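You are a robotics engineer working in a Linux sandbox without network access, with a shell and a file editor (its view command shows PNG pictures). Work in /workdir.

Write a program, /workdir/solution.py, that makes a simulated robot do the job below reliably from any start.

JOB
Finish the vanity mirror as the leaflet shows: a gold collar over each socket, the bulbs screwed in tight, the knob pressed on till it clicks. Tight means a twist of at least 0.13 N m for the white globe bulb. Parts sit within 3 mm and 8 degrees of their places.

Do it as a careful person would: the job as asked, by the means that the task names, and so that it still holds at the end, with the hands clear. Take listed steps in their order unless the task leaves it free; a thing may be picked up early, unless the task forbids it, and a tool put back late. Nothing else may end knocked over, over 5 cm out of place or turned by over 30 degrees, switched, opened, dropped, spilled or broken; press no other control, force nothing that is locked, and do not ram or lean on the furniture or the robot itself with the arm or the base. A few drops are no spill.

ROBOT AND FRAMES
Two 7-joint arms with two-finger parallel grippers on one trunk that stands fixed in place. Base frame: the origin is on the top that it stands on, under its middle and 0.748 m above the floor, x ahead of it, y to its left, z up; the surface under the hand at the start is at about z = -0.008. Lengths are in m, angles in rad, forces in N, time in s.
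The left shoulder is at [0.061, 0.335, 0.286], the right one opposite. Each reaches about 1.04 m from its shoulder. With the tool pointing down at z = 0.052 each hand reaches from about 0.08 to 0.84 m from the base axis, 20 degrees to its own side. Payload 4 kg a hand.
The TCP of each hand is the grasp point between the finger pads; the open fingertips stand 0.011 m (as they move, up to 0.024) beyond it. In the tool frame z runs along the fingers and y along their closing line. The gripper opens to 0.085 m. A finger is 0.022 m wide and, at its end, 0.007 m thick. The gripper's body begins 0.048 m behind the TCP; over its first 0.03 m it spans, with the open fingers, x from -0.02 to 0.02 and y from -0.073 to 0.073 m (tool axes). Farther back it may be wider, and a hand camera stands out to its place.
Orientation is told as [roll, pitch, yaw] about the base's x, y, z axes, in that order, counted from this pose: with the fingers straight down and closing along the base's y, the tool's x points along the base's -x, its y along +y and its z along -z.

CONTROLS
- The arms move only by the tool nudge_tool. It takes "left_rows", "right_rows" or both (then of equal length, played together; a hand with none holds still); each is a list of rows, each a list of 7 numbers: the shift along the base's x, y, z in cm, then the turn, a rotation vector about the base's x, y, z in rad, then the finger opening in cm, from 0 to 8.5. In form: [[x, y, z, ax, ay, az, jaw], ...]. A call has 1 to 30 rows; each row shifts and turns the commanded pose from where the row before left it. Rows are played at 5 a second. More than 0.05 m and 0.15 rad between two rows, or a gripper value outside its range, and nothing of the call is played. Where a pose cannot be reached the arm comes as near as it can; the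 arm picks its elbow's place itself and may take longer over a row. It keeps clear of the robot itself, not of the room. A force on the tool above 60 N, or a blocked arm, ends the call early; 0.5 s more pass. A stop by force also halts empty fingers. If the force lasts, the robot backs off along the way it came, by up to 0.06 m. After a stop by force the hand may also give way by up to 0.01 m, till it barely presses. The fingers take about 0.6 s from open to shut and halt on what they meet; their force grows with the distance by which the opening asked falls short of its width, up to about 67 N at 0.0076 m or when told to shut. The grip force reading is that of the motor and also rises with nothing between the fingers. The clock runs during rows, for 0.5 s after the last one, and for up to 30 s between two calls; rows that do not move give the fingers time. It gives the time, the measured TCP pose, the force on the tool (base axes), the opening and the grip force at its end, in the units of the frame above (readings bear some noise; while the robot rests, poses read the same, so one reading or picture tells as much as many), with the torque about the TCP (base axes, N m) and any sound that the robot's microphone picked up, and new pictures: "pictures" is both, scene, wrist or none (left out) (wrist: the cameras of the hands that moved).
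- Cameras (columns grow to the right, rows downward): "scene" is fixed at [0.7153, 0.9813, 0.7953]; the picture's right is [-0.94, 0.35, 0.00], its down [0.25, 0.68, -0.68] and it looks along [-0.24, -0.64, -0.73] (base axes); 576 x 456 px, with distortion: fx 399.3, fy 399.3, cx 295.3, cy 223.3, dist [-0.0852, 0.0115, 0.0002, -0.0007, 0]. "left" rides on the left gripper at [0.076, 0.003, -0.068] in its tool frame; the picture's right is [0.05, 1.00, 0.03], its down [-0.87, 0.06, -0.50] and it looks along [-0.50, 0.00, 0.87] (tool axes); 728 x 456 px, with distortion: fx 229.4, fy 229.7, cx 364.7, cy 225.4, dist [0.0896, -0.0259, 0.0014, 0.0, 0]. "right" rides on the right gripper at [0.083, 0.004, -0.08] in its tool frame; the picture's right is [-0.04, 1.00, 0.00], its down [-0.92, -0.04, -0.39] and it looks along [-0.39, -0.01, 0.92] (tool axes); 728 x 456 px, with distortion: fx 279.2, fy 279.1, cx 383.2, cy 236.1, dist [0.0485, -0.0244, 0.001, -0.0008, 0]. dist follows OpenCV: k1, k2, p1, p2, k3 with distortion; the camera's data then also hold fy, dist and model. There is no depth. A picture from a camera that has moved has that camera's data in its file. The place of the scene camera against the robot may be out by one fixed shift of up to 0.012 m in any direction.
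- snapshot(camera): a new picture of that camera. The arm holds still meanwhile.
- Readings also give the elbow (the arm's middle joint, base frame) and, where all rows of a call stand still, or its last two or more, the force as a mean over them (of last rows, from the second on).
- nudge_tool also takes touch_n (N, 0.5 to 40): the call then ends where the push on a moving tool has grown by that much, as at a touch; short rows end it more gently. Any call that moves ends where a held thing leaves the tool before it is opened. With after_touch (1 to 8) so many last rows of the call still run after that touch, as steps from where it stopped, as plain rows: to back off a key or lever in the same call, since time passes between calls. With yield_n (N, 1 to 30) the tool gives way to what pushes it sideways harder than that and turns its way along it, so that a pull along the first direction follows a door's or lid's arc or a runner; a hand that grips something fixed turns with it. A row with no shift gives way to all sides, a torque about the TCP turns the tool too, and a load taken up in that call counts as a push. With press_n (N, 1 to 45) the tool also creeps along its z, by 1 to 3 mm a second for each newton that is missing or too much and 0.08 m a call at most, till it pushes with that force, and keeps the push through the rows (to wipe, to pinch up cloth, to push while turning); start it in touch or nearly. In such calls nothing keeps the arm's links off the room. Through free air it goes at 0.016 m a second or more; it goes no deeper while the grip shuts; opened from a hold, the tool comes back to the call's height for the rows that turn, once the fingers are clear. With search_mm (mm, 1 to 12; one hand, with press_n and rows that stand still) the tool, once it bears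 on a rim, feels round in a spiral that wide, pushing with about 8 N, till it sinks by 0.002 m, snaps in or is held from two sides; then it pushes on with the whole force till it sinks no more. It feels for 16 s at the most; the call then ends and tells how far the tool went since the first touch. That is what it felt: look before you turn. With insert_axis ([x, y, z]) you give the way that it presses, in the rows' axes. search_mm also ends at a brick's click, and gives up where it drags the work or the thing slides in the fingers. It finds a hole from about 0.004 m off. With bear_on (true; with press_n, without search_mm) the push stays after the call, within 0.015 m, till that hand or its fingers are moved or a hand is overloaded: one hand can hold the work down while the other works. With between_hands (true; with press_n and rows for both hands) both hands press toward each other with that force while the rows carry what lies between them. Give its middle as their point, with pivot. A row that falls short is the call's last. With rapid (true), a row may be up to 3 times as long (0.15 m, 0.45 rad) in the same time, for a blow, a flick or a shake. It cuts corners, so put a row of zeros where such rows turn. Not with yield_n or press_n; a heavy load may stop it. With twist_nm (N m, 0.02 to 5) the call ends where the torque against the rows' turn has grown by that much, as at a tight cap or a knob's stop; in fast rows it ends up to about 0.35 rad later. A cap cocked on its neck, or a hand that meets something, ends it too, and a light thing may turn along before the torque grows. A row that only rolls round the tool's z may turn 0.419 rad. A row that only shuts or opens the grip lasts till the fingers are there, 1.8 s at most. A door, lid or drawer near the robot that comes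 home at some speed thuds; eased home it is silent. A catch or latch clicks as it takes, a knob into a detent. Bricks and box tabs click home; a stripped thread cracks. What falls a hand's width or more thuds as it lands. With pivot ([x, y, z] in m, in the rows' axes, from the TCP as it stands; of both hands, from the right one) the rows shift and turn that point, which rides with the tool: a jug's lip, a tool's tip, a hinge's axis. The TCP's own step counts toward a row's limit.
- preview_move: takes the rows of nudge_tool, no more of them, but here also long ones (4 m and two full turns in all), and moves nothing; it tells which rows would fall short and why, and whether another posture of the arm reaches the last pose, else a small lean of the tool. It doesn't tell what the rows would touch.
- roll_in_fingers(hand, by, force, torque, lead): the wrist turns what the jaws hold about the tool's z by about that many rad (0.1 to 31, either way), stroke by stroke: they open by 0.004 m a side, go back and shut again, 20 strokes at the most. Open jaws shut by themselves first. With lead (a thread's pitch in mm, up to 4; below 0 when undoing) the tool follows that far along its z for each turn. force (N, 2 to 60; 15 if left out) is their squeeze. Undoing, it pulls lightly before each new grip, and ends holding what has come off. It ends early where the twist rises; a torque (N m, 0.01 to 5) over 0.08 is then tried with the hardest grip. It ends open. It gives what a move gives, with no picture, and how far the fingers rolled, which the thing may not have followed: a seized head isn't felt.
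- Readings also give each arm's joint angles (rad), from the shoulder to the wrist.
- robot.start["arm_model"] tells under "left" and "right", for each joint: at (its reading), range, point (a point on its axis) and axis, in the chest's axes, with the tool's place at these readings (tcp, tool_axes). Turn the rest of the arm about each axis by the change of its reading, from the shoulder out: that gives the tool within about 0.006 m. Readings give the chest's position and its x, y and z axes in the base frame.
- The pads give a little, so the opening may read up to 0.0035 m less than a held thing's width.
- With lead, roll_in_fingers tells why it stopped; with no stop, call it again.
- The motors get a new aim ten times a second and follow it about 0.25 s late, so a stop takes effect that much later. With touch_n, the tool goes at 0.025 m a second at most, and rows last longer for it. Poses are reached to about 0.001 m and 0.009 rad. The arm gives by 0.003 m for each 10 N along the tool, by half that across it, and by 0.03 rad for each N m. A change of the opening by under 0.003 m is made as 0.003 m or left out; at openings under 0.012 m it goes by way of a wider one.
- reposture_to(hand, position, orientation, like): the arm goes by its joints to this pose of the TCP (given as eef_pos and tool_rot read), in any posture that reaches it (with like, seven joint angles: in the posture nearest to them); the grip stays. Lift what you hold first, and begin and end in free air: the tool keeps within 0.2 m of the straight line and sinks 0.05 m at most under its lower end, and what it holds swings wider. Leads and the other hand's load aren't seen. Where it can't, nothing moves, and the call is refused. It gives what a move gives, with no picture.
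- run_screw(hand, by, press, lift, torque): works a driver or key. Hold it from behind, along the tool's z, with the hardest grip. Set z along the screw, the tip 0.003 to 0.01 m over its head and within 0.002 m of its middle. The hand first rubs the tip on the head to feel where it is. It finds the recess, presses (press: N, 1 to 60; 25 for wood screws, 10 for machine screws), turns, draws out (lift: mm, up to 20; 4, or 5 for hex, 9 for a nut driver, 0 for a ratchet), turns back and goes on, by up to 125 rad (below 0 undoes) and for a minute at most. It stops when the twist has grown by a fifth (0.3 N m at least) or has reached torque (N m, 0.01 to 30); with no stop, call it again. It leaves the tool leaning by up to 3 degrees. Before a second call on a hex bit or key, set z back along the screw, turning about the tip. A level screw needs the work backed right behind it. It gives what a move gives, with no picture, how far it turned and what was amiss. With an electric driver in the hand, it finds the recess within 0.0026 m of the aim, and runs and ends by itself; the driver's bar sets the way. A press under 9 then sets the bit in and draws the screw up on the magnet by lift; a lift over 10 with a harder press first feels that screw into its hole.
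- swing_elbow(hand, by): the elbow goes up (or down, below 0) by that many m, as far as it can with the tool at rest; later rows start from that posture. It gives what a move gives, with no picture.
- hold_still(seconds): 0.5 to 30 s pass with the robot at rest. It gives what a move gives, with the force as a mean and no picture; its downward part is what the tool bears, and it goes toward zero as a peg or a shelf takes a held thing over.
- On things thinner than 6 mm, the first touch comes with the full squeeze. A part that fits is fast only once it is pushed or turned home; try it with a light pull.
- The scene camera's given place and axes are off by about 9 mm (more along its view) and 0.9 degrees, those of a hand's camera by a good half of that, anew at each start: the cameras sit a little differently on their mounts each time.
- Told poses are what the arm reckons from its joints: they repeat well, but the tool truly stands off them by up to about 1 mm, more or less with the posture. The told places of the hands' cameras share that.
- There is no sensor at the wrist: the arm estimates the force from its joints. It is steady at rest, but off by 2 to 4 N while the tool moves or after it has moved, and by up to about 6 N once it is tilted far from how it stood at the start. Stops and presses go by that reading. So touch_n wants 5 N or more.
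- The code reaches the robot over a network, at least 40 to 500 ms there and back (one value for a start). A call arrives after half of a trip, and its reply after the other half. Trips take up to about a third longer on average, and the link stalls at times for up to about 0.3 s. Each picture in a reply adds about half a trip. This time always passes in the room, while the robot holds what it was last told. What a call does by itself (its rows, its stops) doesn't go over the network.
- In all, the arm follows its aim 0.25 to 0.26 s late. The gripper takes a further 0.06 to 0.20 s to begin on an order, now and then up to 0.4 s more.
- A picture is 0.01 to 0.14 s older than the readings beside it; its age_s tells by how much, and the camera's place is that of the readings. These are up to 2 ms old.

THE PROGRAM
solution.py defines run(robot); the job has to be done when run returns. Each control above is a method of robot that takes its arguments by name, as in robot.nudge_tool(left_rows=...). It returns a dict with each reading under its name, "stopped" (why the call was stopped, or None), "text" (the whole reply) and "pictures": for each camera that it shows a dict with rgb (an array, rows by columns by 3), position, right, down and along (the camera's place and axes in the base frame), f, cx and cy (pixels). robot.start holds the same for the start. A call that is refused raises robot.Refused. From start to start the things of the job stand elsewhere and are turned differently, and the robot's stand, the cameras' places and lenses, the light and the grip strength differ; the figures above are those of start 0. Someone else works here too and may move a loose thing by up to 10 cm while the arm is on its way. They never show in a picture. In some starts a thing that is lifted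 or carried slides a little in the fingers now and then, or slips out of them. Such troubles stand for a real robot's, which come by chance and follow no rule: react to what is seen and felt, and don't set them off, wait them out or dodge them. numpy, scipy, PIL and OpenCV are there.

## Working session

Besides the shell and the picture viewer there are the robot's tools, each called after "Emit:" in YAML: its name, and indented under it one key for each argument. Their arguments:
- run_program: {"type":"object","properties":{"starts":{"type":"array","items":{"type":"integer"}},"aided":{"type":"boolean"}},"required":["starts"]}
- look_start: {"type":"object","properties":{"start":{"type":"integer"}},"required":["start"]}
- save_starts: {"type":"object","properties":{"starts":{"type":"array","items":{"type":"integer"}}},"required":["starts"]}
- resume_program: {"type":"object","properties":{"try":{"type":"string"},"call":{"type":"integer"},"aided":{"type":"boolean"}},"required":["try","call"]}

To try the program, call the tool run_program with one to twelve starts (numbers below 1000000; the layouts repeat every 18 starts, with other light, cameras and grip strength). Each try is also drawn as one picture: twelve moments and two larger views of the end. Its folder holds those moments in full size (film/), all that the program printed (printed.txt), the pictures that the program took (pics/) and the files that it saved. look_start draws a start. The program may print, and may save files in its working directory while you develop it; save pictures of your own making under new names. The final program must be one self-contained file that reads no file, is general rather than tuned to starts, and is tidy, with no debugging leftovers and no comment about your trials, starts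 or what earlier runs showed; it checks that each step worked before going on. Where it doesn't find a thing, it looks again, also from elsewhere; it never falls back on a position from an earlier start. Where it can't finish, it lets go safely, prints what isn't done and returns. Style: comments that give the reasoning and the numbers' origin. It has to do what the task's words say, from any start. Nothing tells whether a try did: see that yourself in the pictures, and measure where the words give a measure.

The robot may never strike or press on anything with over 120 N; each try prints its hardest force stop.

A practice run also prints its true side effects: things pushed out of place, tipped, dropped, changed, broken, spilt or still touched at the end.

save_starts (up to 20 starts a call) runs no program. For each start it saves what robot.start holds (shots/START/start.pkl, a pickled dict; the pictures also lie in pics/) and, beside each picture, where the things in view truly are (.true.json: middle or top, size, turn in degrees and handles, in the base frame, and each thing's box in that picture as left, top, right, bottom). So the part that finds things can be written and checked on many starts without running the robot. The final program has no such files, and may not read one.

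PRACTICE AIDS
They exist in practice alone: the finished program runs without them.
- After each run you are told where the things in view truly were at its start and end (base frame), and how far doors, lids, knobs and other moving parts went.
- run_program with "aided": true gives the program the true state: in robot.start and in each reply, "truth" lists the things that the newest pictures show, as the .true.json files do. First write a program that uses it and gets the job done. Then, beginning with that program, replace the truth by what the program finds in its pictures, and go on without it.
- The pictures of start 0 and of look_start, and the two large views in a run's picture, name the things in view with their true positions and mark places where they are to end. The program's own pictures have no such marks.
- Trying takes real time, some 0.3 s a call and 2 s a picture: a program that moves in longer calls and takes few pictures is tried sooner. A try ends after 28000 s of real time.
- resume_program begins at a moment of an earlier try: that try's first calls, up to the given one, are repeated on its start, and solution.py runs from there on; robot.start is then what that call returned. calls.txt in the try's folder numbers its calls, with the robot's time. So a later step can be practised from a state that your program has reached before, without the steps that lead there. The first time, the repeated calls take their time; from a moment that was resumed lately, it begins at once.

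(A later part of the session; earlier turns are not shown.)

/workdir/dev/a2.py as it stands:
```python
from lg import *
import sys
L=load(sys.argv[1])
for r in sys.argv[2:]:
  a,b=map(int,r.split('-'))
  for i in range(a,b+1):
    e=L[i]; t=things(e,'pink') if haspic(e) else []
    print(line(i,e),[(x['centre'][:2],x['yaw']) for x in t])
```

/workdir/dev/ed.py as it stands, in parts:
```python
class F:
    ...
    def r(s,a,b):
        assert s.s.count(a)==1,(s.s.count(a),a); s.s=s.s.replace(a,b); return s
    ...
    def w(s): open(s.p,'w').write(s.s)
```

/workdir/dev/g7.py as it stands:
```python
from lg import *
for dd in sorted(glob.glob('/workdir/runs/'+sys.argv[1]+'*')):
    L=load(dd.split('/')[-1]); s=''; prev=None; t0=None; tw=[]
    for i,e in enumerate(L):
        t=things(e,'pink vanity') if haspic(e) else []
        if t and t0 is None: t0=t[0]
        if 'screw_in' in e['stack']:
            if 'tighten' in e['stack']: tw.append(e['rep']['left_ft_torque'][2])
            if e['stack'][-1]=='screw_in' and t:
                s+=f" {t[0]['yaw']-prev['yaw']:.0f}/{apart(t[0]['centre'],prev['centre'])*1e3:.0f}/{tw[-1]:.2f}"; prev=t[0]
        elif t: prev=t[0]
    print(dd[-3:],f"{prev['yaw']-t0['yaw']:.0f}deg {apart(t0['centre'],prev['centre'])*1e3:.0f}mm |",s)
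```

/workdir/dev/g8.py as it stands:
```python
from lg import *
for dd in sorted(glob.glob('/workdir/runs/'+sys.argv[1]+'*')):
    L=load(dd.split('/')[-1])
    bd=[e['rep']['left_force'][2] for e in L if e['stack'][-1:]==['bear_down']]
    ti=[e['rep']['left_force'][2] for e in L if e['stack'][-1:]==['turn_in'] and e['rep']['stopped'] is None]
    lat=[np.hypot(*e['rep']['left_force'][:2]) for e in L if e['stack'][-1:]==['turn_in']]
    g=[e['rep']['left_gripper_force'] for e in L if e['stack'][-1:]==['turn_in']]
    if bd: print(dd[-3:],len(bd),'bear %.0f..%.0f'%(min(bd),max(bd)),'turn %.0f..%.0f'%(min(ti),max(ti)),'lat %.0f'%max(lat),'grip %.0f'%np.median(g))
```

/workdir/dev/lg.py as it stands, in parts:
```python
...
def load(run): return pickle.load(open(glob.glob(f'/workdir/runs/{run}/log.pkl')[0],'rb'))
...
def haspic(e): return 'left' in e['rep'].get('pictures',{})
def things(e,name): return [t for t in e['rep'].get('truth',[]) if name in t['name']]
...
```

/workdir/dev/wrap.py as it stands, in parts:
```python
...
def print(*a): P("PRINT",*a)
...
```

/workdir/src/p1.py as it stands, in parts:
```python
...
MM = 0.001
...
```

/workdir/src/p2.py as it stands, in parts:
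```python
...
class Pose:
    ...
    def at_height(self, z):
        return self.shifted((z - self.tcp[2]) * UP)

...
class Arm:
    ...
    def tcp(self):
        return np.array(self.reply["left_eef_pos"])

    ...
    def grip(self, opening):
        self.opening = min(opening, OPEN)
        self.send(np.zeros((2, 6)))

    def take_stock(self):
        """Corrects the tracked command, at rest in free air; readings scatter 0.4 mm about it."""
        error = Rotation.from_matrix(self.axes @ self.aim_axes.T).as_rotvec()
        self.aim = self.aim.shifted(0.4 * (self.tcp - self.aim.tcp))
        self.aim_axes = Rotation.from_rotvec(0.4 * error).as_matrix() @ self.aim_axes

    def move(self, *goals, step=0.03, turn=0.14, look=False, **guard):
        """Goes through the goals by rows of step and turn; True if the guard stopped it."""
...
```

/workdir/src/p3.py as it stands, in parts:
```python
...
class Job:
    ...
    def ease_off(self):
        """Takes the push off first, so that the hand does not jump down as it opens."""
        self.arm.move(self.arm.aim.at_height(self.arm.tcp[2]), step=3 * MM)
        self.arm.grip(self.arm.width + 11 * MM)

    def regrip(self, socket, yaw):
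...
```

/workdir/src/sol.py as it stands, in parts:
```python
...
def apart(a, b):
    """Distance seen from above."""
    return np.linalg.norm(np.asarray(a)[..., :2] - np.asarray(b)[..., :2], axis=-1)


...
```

```bash
cd /workdir; cp -r src src_v4; cd dev; python3 - <<'E'
from ed import F
F('p3.py').r('''# The mirror lies loose and would spin at about 0.1 N m, less than tight.  Pressed on the table
# through the bulb with this many N it holds about 0.5 N m, so it needs no second hand.
PRESS = 24
''','''# The mirror lies loose and would spin at about 0.1 N m, less than tight.  Pressed on the table
# through the bulb with this many N it holds about 0.5 N m, so it needs no second hand.
PRESS = 24
FIRM_PRESS = 40         # N, for a slippery table; two thirds of the robot's stop at 60 N
''').r('''        self.mirror = None
        self.camera''','''        self.mirror = None
        self.first_yaw = None                               # how the mirror was turned at first
        self.camera''').r('''        self.mirror, self.arm.mount = result
''','''        self.mirror, self.arm.mount = result
        self.first_yaw = self.mirror.yaw
''').r('''        """Presses on the held bulb; arm and pads give 1 mm for 2 to 3 N."""
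        for _ in range(4):
            missing = PRESS - self.arm.push
''','''        """Presses on the held bulb; arm and pads give 1 mm for 2 to 3 N.

        The press grows firm as the mirror slips by 6 of the 30 degrees allowed, as far as the
        pads pass it on: 0.7 of their squeeze, if their friction is as low as 0.35.
        """
        slipped = np.degrees(self.first_yaw - self.mirror.yaw)
        firm = np.clip(0.7 * self.arm.squeeze, PRESS, FIRM_PRESS)
        for _ in range(5):
            missing = np.interp(slipped, (2, 6), (PRESS, firm)) - self.arm.push
''').w()
F('p2.py').r('''    @property
    def push(self):''','''    @property
    def squeeze(self):
        return self.reply["left_gripper_force"]

    @property
    def push(self):''').w()
E
cd ..; ./mk.sh dev; sed -n 1,240p src/p1.py
```

```text
1304 src/sol.py
"""Finishes the vanity mirror with the left arm, in the leaflet's order: collars, knob, bulbs.

The hand's camera first calibrates itself on the mirror's six sockets, which also gives the
table's height and the size of the kit.  Each part is then measured from close by, gripped,
lowered onto its seat by touch and checked in a picture.  The knob is pressed till the microphone
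hears it click, and each bulb is turned till its twist is well beyond the 0.13 N m asked for.
A step that fails starts over from a new look at the table.

Lengths are in metres, angles in radians.  Sizes are those of the kit at scale 1, measured in
close-up pictures; all parts of one kit share one scale, which the calibration finds.
"""
from dataclasses import dataclass, replace
from functools import cached_property

import cv2
import numpy as np
from scipy import ndimage
from scipy.optimize import least_squares
from scipy.spatial.transform import Rotation

MM = 0.001
SURE = 1e-6                             # the doubt about a quantity that a fit is to leave alone
UP = np.array([0.0, 0.0, 1.0])

# The mirror, in its own axes: heights count from the table, the shaft lies toward -y.
TABLE_GUESS = -0.008                    # the task's figure, good to about 1 cm
MIRROR_HALF = (130 * MM, 120 * MM)
GLASS = (-74 * MM, 74 * MM, -63 * MM, 109 * MM)     # outer edge of its gold frame
SOCKETS = np.array([[x, y] for x in (-102, 102) for y in (-85, 0, 85)]) * MM
SHAFT = np.array([0, -92]) * MM
FACE, NUT_TOP, SHAFT_TOP, BORE_TOP, SOCKET_TOP = np.array([28, 30, 38.7, 44.5, 46]) * MM

# Colours are compared as logarithms of R, G and B: differences between neighbouring patches
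# then depend neither on the exposure nor on the camera's colour cast.
LIGHT = np.float32([1, 1, 1]) / 3
YELLOW = np.float32([0.5, 0.5, -1])
PINK = np.float32([1.2, -2, 0.8])
GRAIN = 0.01            # the pictures' grain changes the light by less than this a quarter pixel


@dataclass(frozen=True, eq=False)
class Shape:
    """An upright cylinder; of a bulb, the globe.  Its place is that of its middle."""
    name: str
    radius: float
    half_height: float
    bevel: float
    edge: np.ndarray        # the colour that grows outward across its outline; None for any
    contrast: float         # the least likeness that counts: about half of what it usually shows


BORE = Shape("socket", 7.3 * MM, 0.0, 0.0, LIGHT - YELLOW / 3, 0.15)
COLLAR = Shape("collar", 17.8 * MM, 8 * MM, 1.0 * MM, -YELLOW, 0.13)
KNOB = Shape("knob", 11.8 * MM, 8.5 * MM, 0.5 * MM, LIGHT, 0.35)
BULB = Shape("bulb", 20.3 * MM, 20.3 * MM, 0.0, None, 0.09)
STEM = 42 * MM                          # from the globe's middle to the bulb's tip
THREAD = 6.5 * MM                       # its radius
TRAY_FLOOR, TRAY_RIM, GLOBE_IN_TRAY = np.array([3.7, 15, 48]) * MM
GLOBE_LOOSE, GLOBE_TIGHT = np.array([80.5, 72]) * MM    # in a socket, before and after screwing
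PITCH = 2.8 * MM


def unit(vectors):
    return vectors / np.linalg.norm(vectors, axis=-1, keepdims=True)


def heading(angle):
    """Level unit vectors at these angles from the base's x."""
    return np.stack([np.cos(angle), np.sin(angle), np.zeros_like(angle)], -1)


def ring(count):
    """So many level unit vectors, evenly all round."""
    return heading(np.arange(count) * 2 * np.pi / count)


def apart(a, b):
    """Distance seen from above."""
    return np.linalg.norm(np.asarray(a)[..., :2] - np.asarray(b)[..., :2], axis=-1)


def grid(middle, half, step, yaw=0.0):
    """A level square of points; rows run along its y, columns along its x."""
    count = round(half / step)
    ticks = np.arange(-count, count + 1) * step
    return (middle + ticks[None, :, None] * heading(yaw)
            + ticks[:, None, None] * heading(yaw + np.pi / 2))


def robust_solve(matrix, values, spread):
    """Least squares that shrugs off stray edges; spread is each unknown's expected size."""
    weights = np.ones(len(values))
    for tolerance in np.array([2, 1, 0.6, 0.4, 0.3, 0.3, 0.3]) * MM:
        rows = np.vstack([matrix * weights[:, None], np.diag(MM / np.asarray(spread))])
        wanted = np.r_[values * weights, np.zeros(len(spread))]
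        answer = np.linalg.lstsq(rows, wanted, rcond=None)[0]
        misses = values - matrix @ answer
        weights = 1 / np.hypot(1, misses / tolerance)
    return answer, misses


@dataclass(frozen=True)
class Mirror:
    """Where the mirror lies, with the height of the table and the scale of the kit."""
    x: float
    y: float
    table: float
    yaw: float
    scale: float

    def point(self, xy, height):
        """Base frame place of points given in the mirror's own axes."""
        xy = np.asarray(xy, float)
        offset = (xy[..., :1] * heading(self.yaw) + xy[..., 1:] * heading(self.yaw + np.pi / 2)
                  + height * UP)
        return np.array([self.x, self.y, self.table]) + self.scale * offset

    def turned(self, angle, pivot):
        """The mirror turned about one of its own points."""
        other = replace(self, yaw=self.yaw + angle)
        return other.shifted(self.point(pivot, 0) - other.point(pivot, 0))

    def shifted(self, shift):
        return replace(self, x=self.x + shift[0], y=self.y + shift[1])

    def level(self, height):
        """Base frame z of one of the kit's heights."""
        return self.table + self.scale * height

    def covers(self, points):
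        offset = (points - self.point((0, 0), 0)) / self.scale
        return ((abs(offset @ heading(self.yaw)) < MIRROR_HALF[0])
                & (abs(offset @ heading(self.yaw + np.pi / 2)) < MIRROR_HALF[1]))


# ---------------------------------------------------------------------------------- seeing

def fingertip(opening):
    """How far the fingertips stand beyond the TCP: they swing back as the jaws open."""
    return np.interp(opening, [0.024, 0.035, 0.045, 0.06, 0.085],
                     [0.0237, 0.0228, 0.0215, 0.0187, 0.011])


class View:
    """One picture and the place it was taken from.  What the hand hides reads as NaN."""

    def __init__(self, picture, mount=np.zeros(6), hand=None):
        self.picture = picture
        self.hand = hand                # TCP, tool axes and opening, for the hand's camera
        self.remount(mount)

    def remount(self, mount):
        """Corrects the told camera pose by a shift and a turn in the camera's own axes."""
        told = np.stack([self.picture[axis] for axis in ("right", "down", "along")], 1)
        self.eye = self.picture["position"] + told @ mount[:3]
        self.axes = told @ Rotation.from_rotvec(mount[3:]).as_matrix()

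    def pixels(self, points):
        lens = self.picture
        local = (points - self.eye.astype(points.dtype)) @ self.axes.astype(points.dtype)
        depth = np.maximum(local[..., 2], MM)
        x, y = local[..., 0] / depth, local[..., 1] / depth
        k1, k2, p1, p2, k3 = map(float, lens["dist"])
        r2 = np.minimum(x * x + y * y, 3.0)     # farther out the polynomial folds back
        gain = 1 + r2 * (k1 + r2 * (k2 + r2 * k3)) + 2 * p1 * y + 2 * p2 * x
        return np.stack([float(lens["cx"]) + float(lens["f"]) * (x * gain + p2 * r2),
                         float(lens["cy"]) + float(lens["fy"]) * (y * gain + p1 * r2)], -1)

    def behind_hand(self):
        """The pixels that the gripper covers, with about 2 mm to spare."""
        tcp, tool, opening = self.hand
        tip, pad = fingertip(opening) / MM + 2, opening / 2 / MM - 1
        # Each piece spans two sections, in mm of the tool's axes: z, inner y, outer y, half x.
        pieces = [[(tip, pad, pad + 11, 13), (tip - 42, pad, pad + 28, 15)],       # finger
                  [(tip - 42, pad + 4, pad + 32, 20), (-48, 8, 73, 21)],           # its links
                  [(-46, 0, 73, 22), (-62, 0, 73, 40)]]                            # body
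        mask = np.zeros(self.picture["rgb"].shape[:2], np.uint8)
        for piece in pieces:
            for side in (-1, 1):
                corners = np.array([[x, side * y, z] for z, inner, outer, half in piece
                                    for x in (-half, half) for y in (inner, outer)]) * MM
                hull = cv2.convexHull(np.int32(self.pixels(tcp + corners @ tool.T).round()))
                cv2.fillConvexPoly(mask, hull, 1)
        return mask > 0

    @cached_property
    def rgb(self):
        image = np.float32(self.picture["rgb"])
        if self.hand is not None:
            image[self.behind_hand()] = np.nan
        return image

    @cached_property
    def log(self):
        # The added 6 keeps the grain of black things small.
        return np.log(cv2.GaussianBlur(self.rgb, (3, 3), 0.8) + 6)

    @cached_property
    def usual_pink(self):
        return np.nanpercentile(self.log[::8, ::8] @ PINK, 35)

    def sample(self, image, points):
        """The image's colours where these points (any array of them) are seen."""
        flat = np.float32(self.pixels(points)).reshape(len(points), -1, 2)
        colours = cv2.remap(image, np.clip(flat, -9, 9999), None, cv2.INTER_LINEAR,
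                            borderValue=(np.nan,) * 3)
        return colours.reshape(points.shape)

    def edges(self, points, outward, span, colour):
        """How far outward of each point, within span, the colour grows fastest; else NaN.

        With no colour any change counts: a white globe may be lighter or darker than its ground.
        """
        pixel = np.linalg.norm(points.mean(0) - self.eye) / self.picture["f"]
        step = pixel / 4
        count = int(span / step) + 6
        offsets = np.arange(-count, count + 1) * step
        colours = self.sample(self.rgb, points[:, None] + offsets[:, None] * outward[:, None])
        slope = ndimage.gaussian_filter(colours, (0.7, 3, 0), order=(0, 1, 0), truncate=2,
                                        mode=("wrap", "nearest", "nearest"))[:, 5:-5]
        level = colours[:, 5:-5] + 6
        if colour is None:
            slope = slope / level
            strength = np.sqrt((slope @ LIGHT) ** 2 + (2 * slope @ YELLOW) ** 2
                               + (slope @ PINK) ** 2)
        else:
            strength = slope @ colour / (level[:, [count - 5]] @ LIGHT)
        best = np.clip(np.nan_to_num(strength).argmax(1), 1, strength.shape[1] - 2)
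        before, peak, after = (strength[np.arange(len(points)), best + i] for i in (-1, 0, 1))
        found = (peak > GRAIN) & (peak > before) & (peak >= after)
        bend = np.where(found, 2 * peak - before - after, np.nan)
        return offsets[5 + best] + step * (after - before) / (2 * bend)


def outline(shape, scale, places, eye, count):
    """Points on a shape's outline as seen from eye, and the outward direction at each."""
    places = np.asarray(places)[..., None, :]
    around = ring(count).astype(places.dtype)
    sight = places - eye.astype(places.dtype)
    radius = float(shape.radius * scale)
```

Emit:
run_program:
  starts: [156,146]
  aided: true

```text
start 156: the program ran to its end; ended at 1204 s after 548 calls; force stops 0; side effects: none; picture: runs/026_start156/film.png
truly, at the start (base frame, m): pink vanity mirror middle [0.457, 0.527, 0.018], turned -124.0 degrees; gold bulb collar middle [0.641, 0.694, 0.008], turned -39.0 degrees; gold bulb collar middle [0.693, 0.649, 0.008], turned -67.0 degrees; gold bulb collar middle [0.75, 0.629, 0.008], turned -129.0 degrees; gold bulb collar middle [0.591, 0.662, 0.008], turned 127.0 degrees; gold bulb collar middle [0.65, 0.626, 0.008], turned 109.0 degrees; gold bulb collar middle [0.718, 0.567, 0.008], turned 44.0 degrees; white globe bulb middle [0.305, 0.375, 0.031], turned -7.0 degrees; white globe bulb middle [0.371, 0.338, 0.031], turned -89.0 degrees; white globe bulb middle [0.437, 0.301, 0.031], turned 42.0 degrees; white globe bulb middle [0.274, 0.321, 0.031], turned 173.0 degrees; white globe bulb middle [0.34, 0.284, 0.031], turned 104.0 degrees; white globe bulb middle [0.406, 0.247, 0.031], turned 33.0 degrees; black dimmer knob middle [0.553, 0.748, 0.008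], turned 69.0 degrees; grey bulb tray middle [0.356, 0.311, 0.007], turned -119.0 degrees; blue collar tray middle [0.649, 0.662, 0.003], turned -129.0 degrees
truly, at the end (base frame, m): pink vanity mirror middle [0.47, 0.53, 0.018], turned -141.0 degrees; gold bulb collar middle [0.446, 0.407, 0.03], turned -17.0 degrees; gold bulb collar middle [0.596, 0.529, 0.03], turned -144.0 degrees; gold bulb collar middle [0.494, 0.653, 0.03], turned 80.0 degrees; gold bulb collar middle [0.344, 0.532, 0.03], turned -120.0 degrees; gold bulb collar middle [0.395, 0.469, 0.03], turned 111.0 degrees; gold bulb collar middle [0.545, 0.592, 0.03], turned 42.0 degrees; white globe bulb middle [0.596, 0.529, 0.054], turned -125.0 degrees; white globe bulb middle [0.545, 0.591, 0.054], turned -25.0 degrees; white globe bulb middle [0.495, 0.654, 0.054], turned 104.0 degrees; white globe bulb middle [0.395, 0.47, 0.054], turned 161.0 degrees; white globe bulb middle [0.345, 0.532, 0.054], turned -26.0 degrees; white globe bulb middle [0.446, 0.407, 0.054], turned 169.0 degrees; black dimmer knob middle [0.415, 0.598, 0.033], turned -118.0 degrees; purple pyjama t-shirt middle [0.253, 0.07, 0.026], its own corners (two of the hem, then the upper outer ends) [[0.282, -0.038, 0.002], [0.149, 0.047, 0.002], [0.199, 0.041, 0.015], [0.331, 0.043, 0.001]], the middle of its top edge [0.209, 0.134, 0.002], 21% lying open; white laundry basket middle [0.241, 0.056, 0.025], turned -42.0 degrees

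start 146: the program ran to its end; ended at 1343 s after 514 calls; force stops 0; side effects: none; picture: runs/026_start146/film.png
truly, at the start (base frame, m): pink vanity mirror middle [0.538, 0.468, 0.022], turned -133.0 degrees; gold bulb collar middle [0.595, 0.751, 0.011], turned 81.0 degrees; gold bulb collar middle [0.659, 0.712, 0.011], turned -93.0 degrees; gold bulb collar middle [0.723, 0.647, 0.011], turned -41.0 degrees; gold bulb collar middle [0.556, 0.7, 0.011], turned 103.0 degrees; gold bulb collar middle [0.61, 0.646, 0.011], turned 122.0 degrees; gold bulb collar middle [0.685, 0.604, 0.011], turned 121.0 degrees; white globe bulb middle [0.28, 0.416, 0.036], turned 127.0 degrees; white globe bulb middle [0.342, 0.366, 0.036], turned -130.0 degrees; white globe bulb middle [0.405, 0.315, 0.036], turned 28.0 degrees; white globe bulb middle [0.238, 0.365, 0.036], turned -40.0 degrees; white globe bulb middle [0.301, 0.314, 0.036], turned -128.0 degrees; white globe bulb middle [0.363, 0.263, 0.036], turned -49.0 degrees; black dimmer knob middle [0.527, 0.753, 0.011], turned -62.0 degrees; purple pyjama t-shirt middle [0.272, 0.079, 0.029], its own corners (two of the hem, then the upper outer ends) [[0.306, -0.027, 0.005], [0.168, 0.05, 0.005], [0.219, 0.047, 0.018], [0.35, 0.057, 0.004]], the middle of its top edge [0.223, 0.141, 0.004], 22% lying open; white laundry basket middle [0.26, 0.064, 0.029], turned -38.0 degrees
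truly, at the end (base frame, m): pink vanity mirror middle [0.548, 0.471, 0.022], turned -139.0 degrees; gold bulb collar middle [0.626, 0.538, 0.035], turned -95.0 degrees; gold bulb collar middle [0.682, 0.474, 0.035], turned 23.0 degrees; gold bulb collar middle [0.57, 0.604, 0.035], turned 82.0 degrees; gold bulb collar middle [0.47, 0.404, 0.035], turned 136.0 degrees; gold bulb collar middle [0.414, 0.469, 0.035], turned -124.0 degrees; gold bulb collar middle [0.526, 0.339, 0.035], turned -81.0 degrees; white globe bulb middle [0.682, 0.473, 0.061], turned 102.0 degrees; white globe bulb middle [0.626, 0.538, 0.061], turned 8.0 degrees; white globe bulb middle [0.57, 0.603, 0.061], turned 165.0 degrees; white globe bulb middle [0.525, 0.339, 0.061], turned -146.0 degrees; white globe bulb middle [0.47, 0.404, 0.061], turned -36.0 degrees; white globe bulb middle [0.414, 0.469, 0.061], turned -63.0 degrees; black dimmer knob middle [0.487, 0.542, 0.038], turned 126.0 degrees; purple pyjama t-shirt middle [0.272, 0.079, 0.029], its own corners (two of the hem, then the upper outer ends) [[0.306, -0.027, 0.005], [0.168, 0.05, 0.005], [0.219, 0.047, 0.018], [0.35, 0.057, 0.004]], the middle of its top edge [0.223, 0.141, 0.004], 22% lying open; white laundry basket middle [0.26, 0.064, 0.029], turned -38.0 degrees
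```

```bash
cd /workdir/dev; python3 g7.py 026; python3 g8.py 026; python3 - <<'E'
from lg import *
L=load('026_start156')
idx=[i for i,e in enumerate(L) if e['stack'][-1:]==['screw_in']]
print(idx)
E
python3 a2.py 026_start156 505-545
```

```text
146 -6deg 10mm |  -1/2/0.51 -2/3/0.77 0/3/0.62 -2/2/0.46 -1/4/0.55 0/4/0.46
156 -17deg 13mm |  -2/3/0.47 -3/3/0.62 -3/9/0.50 -3/6/0.61 -4/9/0.60 -2/6/0.54
146 83 bear 13..34 turn 17..35 lat 11 grip 51
156 83 bear 17..43 turn 20..43 lat 9 grip 77
[128, 216, 232, 284, 300, 360, 375, 420, 435, 484, 499, 545]
505 ease_off [442.9 406.8  80.2] y0.988 F[0.3 0.5 1.9] T-0.19 w48.4 g0   []
506 regrip [443.4 407.   80.3] y-0.501 F[0.2 2.4 1.7] T0.01 w48.4 g0   []
507 regrip [443.3 407.   80.7] y-0.496 F[0.5 1.4 1.9] T0.00 w37.6 g71   []
508 bear_down [444.2 407.4  80.7] y-0.496 F[-5.5 -1.8 37.2] T0.04 w37.6 g72   []
509 turn_in [445.3 407.6  78.7] y0.990 F[-4.9  1.4 34.5] T-0.06 w37.6 g72   []
510 ease_off [444.5 407.5  78.9] y0.990 F[1.5 1.1 1.8] T-0.10 w37.6 g71   []
511 ease_off [443.1 407.3  77.8] y0.988 F[0.1 1.5 1.7] T-0.03 w48.4 g0   []
512 regrip [443.7 407.   77.9] y-0.498 F[-0.5  0.9  0.8] T-0.12 w48.4 g0   []
513 regrip [443.4 407.2  78. ] y-0.499 F[-1.1  0.5  1.3] T-0.11 w36.8 g72   []
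514 bear_down [443.9 407.4  77.9] y-0.497 F[-6.1 -2.9 36.4] T-0.12 w36.8 g72   []
515 turn_in [445.9 408.9  76.1] y0.988 F[-3.6  5.9 37.9] T-0.01 w36.8 g72   []
516 ease_off [444.4 407.8  76.1] y0.988 F[0.6 1.6 5. ] T-0.04 w37.2 g73   []
517 ease_off [444.4 407.7  76. ] y0.988 F[-0.1  1.   1.4] T-0.04 w48.4 g0   []
518 regrip [443.6 407.   74.6] y-0.494 F[-1.1  1.7  1.1] T0.00 w48.4 g0   []
519 regrip [443.3 407.5  74.9] y-0.494 F[-0.8  0.5  2.3] T0.00 w36.8 g79   []
520 bear_down [444.5 407.9  74.8] y-0.494 F[-5.4 -2.  34.4] T0.01 w36.4 g78   []
521 bear_down [444.6 407.9  74.7] y-0.494 F[-7.2 -3.  42. ] T0.01 w36.8 g79   []
522 turn_in [445.1 407.4  72.7] y0.990 F[-6.7  2.4 41.2] T0.01 w36.4 g79   []
523 ease_off [444.7 407.3  72.7] y0.991 F[0.8 1.4 5.6] T-0.02 w36.8 g79   []
524 ease_off [444.6 407.4  72.7] y0.991 F[-1.   1.2  1.4] T-0.01 w48.4 g0   []
525 regrip [443.6 406.3  70.9] y-0.494 F[-1.4  1.1  2.9] T-0.06 w48.4 g0   []
526 regrip [443.3 407.1  71.5] y-0.492 F[-1.   2.4  4.8] T-0.07 w37.6 g78   []
527 bear_down [444.1 407.5  71.4] y-0.492 F[-6.1 -1.4 36.2] T-0.09 w37.6 g79   []
528 turn_in [445.3 408.1  70.8] y-1.771 F[-5.1  1.5 33. ] T-0.05 w37.6 g79   []
529 ease_off [445.2 408.1  70.9] y-1.771 F[1.3 2.9 5.1] T-0.05 w37.6 g79   []
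530 ease_off [442.8 407.4  68.5] y-1.771 F[0.1 1.3 2. ] T0.02 w48.8 g0   []
531 regrip [443.9 406.6  68.6] y-0.998 F[-1.   1.   1.8] T-0.01 w48.8 g0   []
532 regrip [443.5 407.4  69.3] y-0.994 F[-0.2  1.6  2.2] T0.05 w35.6 g78   []
533 bear_down [443.6 407.4  69.2] y-0.993 F[-7.2 -1.  37.5] T0.04 w35.6 g78   []
534 turn_in [444.5 407.6  69. ] y-1.246 F[-6.4  1.  37.7] T-0.04 w35.6 g79   [([0.466, 0.531], -139.0)]
535 turn_in [444.7 407.6  68.7] y-1.490 F[-4.7  1.3 36.5] T0.06 w35.6 g79   [([0.466, 0.531], -139.0)]
536 turn_in [444.  406.6  68.6] y-1.574 F[-2.7  0.8  4.1] T-0.13 w35.6 g79 STOP  [([0.467, 0.53], -140.0)]
537 bear_down [446.9 408.5  68.5] y-1.571 F[-7.  -1.6 34.6] T-0.08 w36.4 g78   []
538 bear_down [447.  408.5  68.4] y-1.571 F[-7.9 -2.1 39.6] T-0.09 w35.6 g79   []
539 turn_in [447.1 408.5  68.4] y-1.576 F[-7.4 -1.  38.3] T-0.05 w35.6 g79   []
540 turn_in [447.3 408.6  68.4] y-1.583 F[-7.  -2.  38.5] T0.23 w35.6 g79   []
541 turn_in [447.3 408.6  68.4] y-1.583 F[-5.3 -1.6 37.8] T0.36 w35.6 g78   []
542 turn_in [447.4 408.7  68.3] y-1.587 F[-5.4 -2.4 38.1] T0.54 w35.6 g79   []
543 ease_off [445.3 408.3  68.6] y-1.602 F[0.9 2.2 3.2] T0.06 w35.6 g79   []
544 ease_off [444.4 407.9  68.1] y-1.614 F[-0.8  2.   1.8] T-0.07 w46.4 g0   []
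545 screw_in [444.3 407.7 117.9] y-1.614 F[-0.1  2.2  0.7] T-0.11 w46.4 g0   [([0.47, 0.53], -141.0)]
```

```bash
cd /workdir/dev; python3 - <<'E'
from lg import *
L=load('026_start156')
last=None
for i,e in enumerate(L):
    t=things(e,'pink vanity') if haspic(e) else []
    if t:
        cur=(t[0]['yaw'],tuple(t[0]['centre'][:2]))
        if last is None or cur[0]!=last[0] or apart(cur[1],last[1])>0.0015: print(i,e['stack'][-3:],cur,'STOP' if e['rep']['stopped'] else ''); last=cur
E
python3 a2.py 026_start156 342-360 470-484
```

```text
0 [] (-124.0, (0.457, 0.527)) 
113 ['check_seated', 'look_at', 'travel'] (-124.0, (0.457, 0.529)) 
158 ['screw_in', 'creep_home', 'turn_in'] (-125.0, (0.458, 0.529)) 
167 ['screw_in', 'creep_home', 'turn_in'] (-124.0, (0.458, 0.528)) 
207 ['screw_in', 'creep_home', 'turn_in'] (-125.0, (0.456, 0.528)) STOP
216 ['attempt', 'fit', 'screw_in'] (-126.0, (0.453, 0.529)) 
273 ['screw_in', 'creep_home', 'turn_in'] (-127.0, (0.454, 0.529)) 
284 ['attempt', 'fit', 'screw_in'] (-129.0, (0.451, 0.531)) 
346 ['screw_in', 'creep_home', 'turn_in'] (-129.0, (0.454, 0.533)) 
348 ['screw_in', 'creep_home', 'turn_in'] (-129.0, (0.453, 0.535)) STOP
360 ['attempt', 'fit', 'screw_in'] (-132.0, (0.453, 0.54)) 
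409 ['screw_in', 'creep_home', 'turn_in'] (-132.0, (0.455, 0.539)) 
411 ['screw_in', 'creep_home', 'turn_in'] (-133.0, (0.455, 0.538)) STOP
420 ['attempt', 'fit', 'screw_in'] (-135.0, (0.457, 0.535)) 
431 ['attempt', 'fit', 'put_on'] (-134.0, (0.455, 0.534)) 
433 ['attempt', 'fit', 'check_seated'] (-135.0, (0.455, 0.534)) 
471 ['screw_in', 'creep_home', 'turn_in'] (-135.0, (0.459, 0.535)) 
473 ['screw_in', 'creep_home', 'turn_in'] (-136.0, (0.46, 0.534)) STOP
484 ['attempt', 'fit', 'screw_in'] (-139.0, (0.463, 0.531)) 
534 ['screw_in', 'creep_home', 'turn_in'] (-139.0, (0.466, 0.531)) 
536 ['screw_in', 'creep_home', 'turn_in'] (-140.0, (0.467, 0.53)) STOP
545 ['attempt', 'fit', 'screw_in'] (-141.0, (0.47, 0.53)) 
342 regrip [574.7 556.1  75.6] y-0.288 F[-0.5  0.5  0.9] T-0.08 w37.2 g71   []
343 bear_down [575.6 556.7  75.3] y-0.286 F[-4.8 -1.4 23.3] T-0.05 w37.2 g72   []
344 bear_down [575.8 556.9  75.3] y-0.286 F[-5.6 -2.6 31.6] T-0.05 w37.2 g72   []
345 bear_down [575.9 556.9  75.2] y-0.286 F[-6.1 -3.  33.1] T-0.04 w37.2 g72   []
346 turn_in [576.3 557.3  75.3] y-0.529 F[-4.8 -3.4 34.2] T-0.03 w37.2 g71   [([0.454, 0.533], -129.0)]
347 turn_in [576.4 557.3  75.2] y-0.780 F[-5.8 -1.  33.8] T-0.01 w36.8 g71   [([0.454, 0.533], -129.0)]
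348 turn_in [576.  557.8  75.2] y-0.871 F[-1.9  0.   4.2] T-0.19 w37.2 g72 STOP  [([0.453, 0.535], -129.0)]
349 bear_down [578.  558.6  74.9] y-0.862 F[-6.2 -1.6 22.5] T-0.22 w36.8 g72   []
350 bear_down [579.4 559.3  74.9] y-0.862 F[-5.9 -1.9 30.4] T-0.22 w36.8 g71   []
351 bear_down [579.5 559.4  74.9] y-0.862 F[-6.5 -2.2 33.3] T-0.22 w36.8 g72   []
352 turn_in [579.5 559.3  74.9] y-0.869 F[-5.1 -1.5 33. ] T-0.18 w37.2 g72   []
353 turn_in [579.5 559.4  74.9] y-0.871 F[-5.9 -3.  33.9] T0.00 w36.8 g72   []
354 turn_in [579.7 559.6  74.9] y-0.873 F[-5.3 -3.2 33.7] T0.21 w37.2 g72   []
355 turn_in [580.2 559.8  74.9] y-0.885 F[-4.3 -1.7 34.4] T0.26 w37.2 g72   []
356 turn_in [580.3 560.2  74.9] y-0.893 F[-2.5 -1.4 33.5] T0.38 w37.2 g72   []
357 turn_in [580.4 560.3  74.9] y-0.899 F[-2.6  0.4 33.6] T0.50 w37.2 g71   []
358 ease_off [577.3 557.7  75. ] y-0.920 F[-0.7  0.8  2.4] T-0.04 w37.2 g72   []
359 ease_off [576.4 557.8  74.1] y-0.919 F[-1.6  1.3  1.2] T-0.10 w48.4 g0   []
360 screw_in [576.9 557.5 123.9] y-0.919 F[-1.9  1.3  1.5] T-0.17 w48.4 g0   [([0.453, 0.54], -132.0)]
470 bear_down [388.  465.9  76. ] y-1.607 F[-6.8 -2.6 39.7] T-0.06 w36.8 g76   []
471 turn_in [389.8 466.8  75.8] y-1.857 F[-5.   1.2 37.6] T-0.06 w36.8 g76   [([0.459, 0.535], -135.0)]
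472 turn_in [389.9 466.8  75.7] y-2.106 F[-4.8 -0.4 37.9] T-0.05 w36.8 g76   [([0.46, 0.535], -135.0)]
473 turn_in [389.5 466.8  75.7] y-2.201 F[-1.5  0.4  3. ] T-0.15 w36.8 g75 STOP  [([0.46, 0.534], -136.0)]
474 bear_down [391.7 467.1  75.6] y-2.208 F[-7.  -0.6 33.3] T-0.14 w36.4 g76   []
475 bear_down [391.9 467.2  75.6] y-2.208 F[-7.7 -1.  40.1] T-0.17 w36.8 g75   []
476 turn_in [392.6 467.5  75.5] y-2.209 F[-7.9 -1.7 39. ] T0.04 w36.4 g76   []
477 turn_in [392.8 467.6  75.5] y-2.213 F[-6.8 -0.6 38.9] T0.25 w36.4 g76   []
478 turn_in [393.  467.8  75.5] y-2.215 F[-6.6 -1.6 38.6] T0.30 w36.8 g75   []
479 turn_in [394.3 468.7  75.6] y-2.227 F[-4.2 -1.8 39.2] T0.32 w36.4 g76   []
480 turn_in [394.3 468.6  75.6] y-2.229 F[-4.8  0.3 39.8] T0.45 w36.4 g76   []
481 turn_in [394.7 468.9  75.6] y-2.234 F[-3.3 -0.3 39.2] T0.60 w36.8 g75   []
482 ease_off [390.3 467.5  75.7] y-2.260 F[1.2 2.  0.3] T0.00 w36.8 g75   []
483 ease_off [389.5 466.9  75.4] y-2.267 F[ 0.  -0.1  1.5] T-0.08 w48.4 g0   []
484 screw_in [390.1 467.2 125.5] y-2.267 F[-0.1  1.8 -0.2] T-0.22 w48.4 g0   [([0.463, 0.531], -139.0)]
```

```bash
cd /workdir/dev; python3 - <<'E'
from ed import F
F('p3.py').r('''        """Takes the push off first, so that the hand does not jump down as it opens."""
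        self.arm.move(self.arm.aim.at_height(self.arm.tcp[2]), step=3 * MM)
        self.arm.grip(self.arm.width + 11 * MM)
''','''        """Takes push and twist off before opening: they would drop the hand and spin the mirror.

        The pads wind up about as far as the arm, so 1.5 times its lag cannot loosen the bulb.
        """
        arm = self.arm
        relaxed = replace(arm.aim, yaw=arm.aim.yaw + 1.5 * arm.lag[2]).at_height(arm.tcp[2])
        arm.move(relaxed, step=3 * MM)
        arm.grip(arm.width + 11 * MM)
''').w()
F('p2.py').r('''    @property
    def width(self):''','''    @property
    def lag(self):
        """The turn from the commanded orientation to the measured one."""
        return Rotation.from_matrix(self.axes @ self.aim_axes.T).as_rotvec()

    @property
    def width(self):''').r('''        error = Rotation.from_matrix(self.axes @ self.aim_axes.T).as_rotvec()
''','').r('Rotation.from_rotvec(0.4 * error)','Rotation.from_rotvec(0.4 * self.lag)').w()
E
cd ..; ./mk.sh dev; sed -n 240,461p src/p1.py
```

```text
1313 src/sol.py
    radius = float(shape.radius * scale)
    if shape is not BULB:
        # Where the wall faces away its top edge bounds the shape, elsewhere its foot.
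        away = (around * sight).sum(-1) + radius > 0
        points = places + radius * around
        points[..., 2] += np.where(away, 1, -1) * (shape.half_height - shape.bevel) * scale
        return points, np.broadcast_to(around, points.shape)
    sine = radius / np.linalg.norm(sight, axis=-1, keepdims=True)
    sight = unit(sight)
    across = unit(np.cross(sight, around[0]))
    rim = around[:, :1] * across + around[:, 1:2] * np.cross(sight, across)
    outward = np.sqrt(1 - sine ** 2) * rim - sine * sight
    return places + radius * outward, outward


def fit_shape(views, shape, scale, place, span=4 * MM, height_doubt=SURE):
    """Moves a shape onto its edges in the views.

    Returns its place and the share of its outline that is borne out within 0.7 mm.
    """
    place, growth, share = np.array(place, float), 0.0, 0.0
    for reach in (span, span / 2 + MM / 2, 1.5 * MM):
        rows, offsets = [], []
        for view in views:
            points, outward = outline(shape, scale, place, view.eye, 48)
            found = view.edges(points + growth * outward, outward, reach, shape.edge)
            seen = ~np.isnan(found)
            if seen.any():
                # Only the part of a shift that is square to the line of sight shows.
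                sight = points - view.eye
                normal = outward - UP * ((outward * sight).sum(1) / sight[:, 2])[:, None]
                rows.append(np.c_[normal, np.ones(48)][seen])
                offsets.append(found[seen] + growth)
        if not rows:
            return place, 0.0
        answer, misses = robust_solve(np.vstack(rows), np.concatenate(offsets),
                                      [span, span, height_doubt, MM])
        place, growth = place + answer[:3], answer[3]
        share = np.sum(abs(misses) < 0.7 * MM) / (48 * len(rows))
    return place, share


def likeness(view, shape, scale, places):
    """How clearly the view shows the shape at each place: its contrast most of the way round."""
    points, outward = outline(shape, scale, np.float32(places), view.eye, 12)
    step = (view.sample(view.log, points - 2.5 * MM * outward)
            - view.sample(view.log, points + 2.5 * MM * outward))
    if shape is COLLAR:
        contrast = step @ YELLOW
    elif shape is BULB:
        # A globe may be no lighter than the table; then only its hue tells it from the wood.
        contrast = np.sqrt(np.maximum(step @ LIGHT, 0) ** 2 + (1.5 * step @ YELLOW) ** 2
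                           + np.minimum(2 * step @ PINK, 0) ** 2)
    else:
        contrast = -step @ LIGHT - abs(step @ YELLOW)
    ranked = np.sort(contrast, -1)                      # NaN sorts last
    return np.where(np.isnan(ranked[..., 8]), np.nan, ranked[..., 1:5].mean(-1))


def find_shapes(view, shape, scale, places):
    """Clearness and place of the shapes that the view shows on a grid of places."""
    score = np.nan_to_num(likeness(view, shape, scale, places))
    peaks = (score == ndimage.maximum_filter(score, 11)) & (score > shape.contrast)
    found = []
    for contrast, place in sorted(zip(score[peaks], places[peaks]), key=lambda p: -p[0])[:40]:
        place, share = fit_shape([view], shape, scale, place)
        clearness = contrast * (0.5 + share)
        # Faint contrast and a ragged outline may each pass, but not both together.
        if share > 0.5 and clearness > 1.2 * shape.contrast:
            found.append((clearness, place))
    return found


def find_rims(view, middle, radius, parts, scale):
    """Direction and distance of the tray's rims from a part of this radius; middle is rim-high.

    A rim shows as a long straight edge, where the light changes by over 3 percent a
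    millimetre.  The parts' shadows can be as steep, but outward they only get lighter.
    """
    yaws, ticks = np.radians(np.arange(0, 360, 3)), np.arange(-45, 46) * MM
    steepness = np.zeros((len(yaws), len(ticks)))
    for row, yaw in zip(steepness, yaws):
        points = grid(middle, ticks[-1], MM, yaw)[::2]
        slope = np.gradient(view.sample(view.log, points) @ LIGHT, axis=1)
        for shape, place in parts:
            for z in place[2] + np.array([-1, 0, 1]) * shape.half_height * scale:
                passing = points + (view.eye - points) * (z - middle[2]) / (view.eye - middle)[2]
                slope[apart(passing, place) < shape.radius * scale + 2.5 * MM] = np.nan
        lines = (np.isfinite(slope).mean(0) > 0.4) & (ticks > radius - 3 * MM)
        row[lines] = np.nanmedian(slope[:, lines], 0)
    steepness = abs(steepness) * (ndimage.minimum_filter1d(steepness, 9) < -0.02)
    # The nearest edge counts, in the direction in which it is sharpest.
    weighted = (steepness * (steepness > 0.03) / np.maximum(ticks, radius) ** 2).max(1)
    peaks = (weighted > 0) & (weighted == ndimage.maximum_filter1d(weighted, 31, mode="wrap"))
    return [(heading(yaw), max(radius, ticks[row > 0.03][0]))
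            for yaw, row in zip(yaws[peaks], steepness[peaks])]


def find_slide(view, scale, globe, yaw):
    """How far a held bulb has shifted and tilted, by the round end of its thread; 0 if unclear.

    It either slides across the fingers or rolls up one pad, which swings the thread sideways.
    """
    tilts, slides = np.mgrid[-0.24:0.245:0.01, -5 * MM:5.1 * MM:MM / 2][..., None]
    shifts = slides * heading(yaw) + abs(tilts) * BULB.radius * scale * UP
    down = np.sin(tilts) * heading(yaw + np.pi / 2) - np.cos(tilts) * UP
    ends = globe + shifts + scale * (STEM + MM - THREAD) * down
    sight = unit(ends - view.eye)
    across = unit(np.cross(sight, down))
    angles = np.radians(np.linspace(-70, 70, 15)).reshape(-1, 1, 1, 1)
    outward = np.cos(angles) * np.cross(across, sight) + np.sin(angles) * across
    step = (view.sample(view.log, ends + (scale * THREAD + MM) * outward)
            - view.sample(view.log, ends + (scale * THREAD - MM) * outward))
    # Grey metal in the hand's shadow: its ground is lighter or more colourful.
    contrast = np.linalg.norm(np.maximum(step @ np.c_[LIGHT, 2 * YELLOW, PINK], 0), axis=-1)
    score = np.nan_to_num(np.sort(contrast, 0)[1:8].mean(0))
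    best = np.unravel_index(score.argmax(), score.shape)
    # The answer has to stand out from all that differ by 5 degrees, the most a socket forgives.
    if score[best] <= 1.5 * score[abs(tilts - tilts[best])[..., 0] > 0.085].max():
        return np.zeros(3), 0.0
    return shifts[best], tilts[best][0]


def mirror_likeness(pink):
    """Scores each cell of a 5 mm map as the middle of a mirror that lies square to the map.

    The mirror shows as three broad pink bands; its glass and its surroundings are not pink.
    """
    layers = np.dstack([np.nan_to_num(pink), np.float32(~np.isnan(pink))])

    def mean(x, y, width, depth):                       # a patch of the mirror, in mm
        sums = cv2.blur(layers, (width // 5, depth // 5), borderType=cv2.BORDER_CONSTANT)
        means = sums[..., 0] / np.where(sums[..., 1] > 0.3, sums[..., 1], np.nan)
        return np.roll(means, (-y // 5, -x // 5), (0, 1))

    bands = np.array([mean(-100, 0, 45, 225), mean(100, 0, 45, 225), mean(0, -90, 155, 45)])
    rest = np.array([mean(0, 25, 135, 155), mean(-145, 0, 15, 225), mean(145, 0, 15, 225),
                     mean(0, -135, 245, 15), mean(0, 135, 245, 15)])
    rest = np.where(np.isnan(rest), rest[0], rest)
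    return np.nan_to_num((bands.min(0) + bands.mean(0) - rest.max(0) - rest.mean(0)) / 2, nan=-1)


def spot_mirror(view, middle, half, scale=1.0, yaws=np.radians(np.arange(0, 360, 3))):
    """The likeliest mirror near a point of the table, to about 1 cm, and how clear it is."""
    best, best_score = None, -np.inf
    for yaw in yaws:
        points = grid(middle + scale * FACE * UP, half, 5 * MM * scale, yaw)
        colours = view.sample(view.log, np.float32(points))
        pink = np.clip(colours @ PINK - view.usual_pink, 0, 0.4)
        # Purple cloth is just as poor in green, but holds more blue than red.
        score = mirror_likeness(pink * (colours[..., 0] > colours[..., 2]))
        at = np.unravel_index(score.argmax(), score.shape)
        if score[at] > best_score:
            best, best_score = Mirror(*points[at][:2], middle[2], yaw, scale), score[at]
    return best, best_score


def fit_frame(view, mirror, span, scale_doubt=SURE):
    """Moves the mirror onto the gold frame of its glass; also gives the share borne out."""
    left, right, low, high = GLASS
    corners = np.array([[left, low], [right, low], [right, high], [left, high], [left, low]])
    along = np.linspace(0.06, 0.94, 24)[:, None]
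    frame = np.vstack([a + along * (b - a) for a, b in zip(corners, corners[1:])])
    share = 0.0
    for reach in (span, span / 3 + MM, 2 * MM):
        points = mirror.point(frame, FACE)
        outward = heading(mirror.yaw + np.repeat([-1, 0, 1, 2], 24) * np.pi / 2)
        offsets = view.edges(points, outward, reach, PINK - YELLOW)
        seen = ~np.isnan(offsets)
        lever = points - mirror.point((0, 0), FACE)
        rows = np.c_[outward[:, :2], np.cross(lever, outward)[:, 2], (lever * outward).sum(1)]
        (dx, dy, turn, growth), misses = robust_solve(rows[seen], offsets[seen],
                                                      [span, span, 0.1, scale_doubt])
        mirror = Mirror(mirror.x + dx, mirror.y + dy, mirror.table, mirror.yaw + turn,
                        mirror.scale * (1 + growth))
        share = np.sum(abs(misses) < 1.5 * MM) / len(frame)
    return mirror, share


def find_near(view, shape, scale, expected, span):
    """The shape's place within span of where it is expected; None unless it shows clearly."""
    # Beyond 50 degrees from the vertical the near rim of a socket hides its bore's edge.
    if unit(view.eye - expected)[2] < np.cos(np.radians(50)):
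        return None
    places = grid(expected, span, MM)
    score = np.nan_to_num(likeness(view, shape, scale, places), nan=-1)
    likeliest = places[np.unravel_index(score.argmax(), score.shape)]
    place, share = max((fit_shape([view], shape, scale, start, 2 * MM)
                        for start in (likeliest, expected)), key=lambda fit: fit[1])
    return place if score.max() > shape.contrast and share > 0.75 else None


def calibrate(views, mirror):
    """Fits the camera's mount and the mirror's place, height and scale to the six bores.

    The told place of the camera is out by many millimetres, but by the same in every
    picture; views from several sides and leans tell that error from the mirror's place.
    """
    mount = np.zeros(6)
    for rough in (True, False, False):
        sightings = []
        for view in views:
            guess = fit_frame(view, mirror, 16 * MM, 0.1)[0] if rough else mirror
            for socket, expected in enumerate(guess.point(SOCKETS, BORE_TOP)):
                bore = find_near(view, BORE, guess.scale, expected, (8 if rough else 2) * MM)
                if bore is not None:
                    sightings.append((view, socket, view.pixels(bore)))
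        if len(sightings) < 18:         # that would be three readings for each of 11 unknowns
            return None

        def misses(unknowns):
            bores = Mirror(*unknowns[:5]).point(SOCKETS, BORE_TOP)
            for view in views:
                view.remount(unknowns[5:])
            return np.concatenate([view.pixels(bores[socket]) - pixel
                                   for view, socket, pixel in sightings] + [10 * unknowns[5:]])

        first = [mirror.x, mirror.y, mirror.table, mirror.yaw, mirror.scale, *mount]
        answer = least_squares(misses, first, loss="soft_l1", f_scale=0.5, x_scale=0.01).x
        error = np.median(abs(misses(answer)))
        mirror, mount = Mirror(*answer[:5]), answer[5:]
    return (mirror, mount) if error < 0.6 else None     # in pixels; edges are sharper than that
```

Emit:
run_program:
  starts: [156,158]
  aided: true

```text
start 156: the program ran to its end; ended at 1231 s after 553 calls; force stops 0; side effects: none; picture: runs/027_start156/film.png
truly, at the start (base frame, m): pink vanity mirror middle [0.457, 0.527, 0.018], turned -124.0 degrees; gold bulb collar middle [0.641, 0.694, 0.008], turned -39.0 degrees; gold bulb collar middle [0.693, 0.649, 0.008], turned -67.0 degrees; gold bulb collar middle [0.75, 0.629, 0.008], turned -129.0 degrees; gold bulb collar middle [0.591, 0.662, 0.008], turned 127.0 degrees; gold bulb collar middle [0.65, 0.626, 0.008], turned 109.0 degrees; gold bulb collar middle [0.718, 0.567, 0.008], turned 44.0 degrees; white globe bulb middle [0.305, 0.375, 0.031], turned -7.0 degrees; white globe bulb middle [0.371, 0.338, 0.031], turned -89.0 degrees; white globe bulb middle [0.437, 0.301, 0.031], turned 42.0 degrees; white globe bulb middle [0.274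, 0.321, 0.031], turned 173.0 degrees; white globe bulb middle [0.34, 0.284, 0.031], turned 104.0 degrees; white globe bulb middle [0.406, 0.247, 0.031], turned 33.0 degrees; black dimmer knob middle [0.553, 0.748, 0.008], turned 69.0 degrees; grey bulb tray middle [0.356, 0.311, 0.007], turned -119.0 degrees; blue collar tray middle [0.649, 0.662, 0.003], turned -129.0 degrees
truly, at the end (base frame, m): pink vanity mirror middle [0.472, 0.538, 0.018], turned -137.0 degrees; gold bulb collar middle [0.598, 0.545, 0.03], turned -77.0 degrees; gold bulb collar middle [0.402, 0.471, 0.03], turned -41.0 degrees; gold bulb collar middle [0.457, 0.413, 0.03], turned -99.0 degrees; gold bulb collar middle [0.543, 0.604, 0.03], turned 114.0 degrees; gold bulb collar middle [0.347, 0.531, 0.03], turned -134.0 degrees; gold bulb collar middle [0.488, 0.662, 0.03], turned -100.0 degrees; white globe bulb middle [0.598, 0.545, 0.054], turned -121.0 degrees; white globe bulb middle [0.543, 0.604, 0.054], turned -35.0 degrees; white globe bulb middle [0.488, 0.663, 0.054], turned 109.0 degrees; white globe bulb middle [0.402, 0.472, 0.054], turned 153.0 degrees; white globe bulb middle [0.457, 0.413, 0.054], turned -120.0 degrees; white globe bulb middle [0.347, 0.531, 0.054], turned -94.0 degrees; black dimmer knob middle [0.413, 0.602, 0.033], turned -110.0 degrees; purple pyjama t-shirt middle [0.253, 0.07, 0.026], its own corners (two of the hem, then the upper outer ends) [[0.282, -0.038, 0.002], [0.149, 0.047, 0.002], [0.199, 0.041, 0.015], [0.331, 0.043, 0.001]], the middle of its top edge [0.209, 0.134, 0.002], 21% lying open; blue collar tray middle [0.649, 0.662, 0.003], turned -129.0 degrees

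start 158: the program ran to its end; ended at 1038 s after 466 calls; force stops 0; side effects: none; picture: runs/027_start158/film.png
truly, at the start (base frame, m): pink vanity mirror middle [0.558, 0.442, 0.014], turned -131.0 degrees; gold bulb collar middle [0.614, 0.712, 0.004], turned -83.0 degrees; gold bulb collar middle [0.675, 0.652, 0.004], turned -13.0 degrees; gold bulb collar middle [0.732, 0.61, 0.004], turned -10.0 degrees; gold bulb collar middle [0.592, 0.63, 0.004], turned 150.0 degrees; gold bulb collar middle [0.656, 0.58, 0.004], turned -118.0 degrees; gold bulb collar middle [0.716, 0.558, 0.004], turned 131.0 degrees; white globe bulb middle [0.359, 0.324, 0.027], turned -178.0 degrees; white globe bulb middle [0.423, 0.282, 0.027], turned 84.0 degrees; white globe bulb middle [0.486, 0.239, 0.027], turned 37.0 degrees; white globe bulb middle [0.324, 0.272, 0.027], turned -46.0 degrees; white globe bulb middle [0.387, 0.229, 0.027], turned -112.0 degrees; white globe bulb middle [0.451, 0.186, 0.027], turned -90.0 degrees; black dimmer knob middle [0.544, 0.721, 0.004], turned 58.0 degrees; purple pyjama t-shirt middle [0.256, 0.069, 0.022], its own corners (two of the hem, then the upper outer ends) [[0.284, -0.038, -0.002], [0.151, 0.047, -0.002], [0.202, 0.041, 0.011], [0.333, 0.042, -0.003]], the middle of its top edge [0.212, 0.134, -0.002], 21% lying open; white laundry basket middle [0.244, 0.056, 0.022], turned -42.0 degrees
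truly, at the end (base frame, m): pink vanity mirror middle [0.565, 0.443, 0.014], turned -132.0 degrees; gold bulb collar middle [0.69, 0.462, 0.027], turned -103.0 degrees; gold bulb collar middle [0.501, 0.37, 0.027], turned 26.0 degrees; gold bulb collar middle [0.57, 0.57, 0.027], turned -166.0 degrees; gold bulb collar middle [0.561, 0.317, 0.027], turned -176.0 degrees; gold bulb collar middle [0.63, 0.516, 0.027], turned -118.0 degrees; gold bulb collar middle [0.44, 0.424, 0.027], turned -159.0 degrees; white globe bulb middle [0.691, 0.462, 0.051], turned -133.0 degrees; white globe bulb middle [0.63, 0.516, 0.051], turned -35.0 degrees; white globe bulb middle [0.57, 0.57, 0.051], turned -98.0 degrees; white globe bulb middle [0.5, 0.37, 0.051], turned 99.0 degrees; white globe bulb middle [0.44, 0.425, 0.051], turned -72.0 degrees; white globe bulb middle [0.561, 0.316, 0.051], turned -160.0 degrees; black dimmer knob middle [0.5, 0.502, 0.029], turned -117.0 degrees; vanity mirror leaflet middle [0.752, 0.264, 0.13], turned -136.0 degrees; grey bulb tray middle [0.405, 0.255, 0.003], turned -124.0 degrees
```

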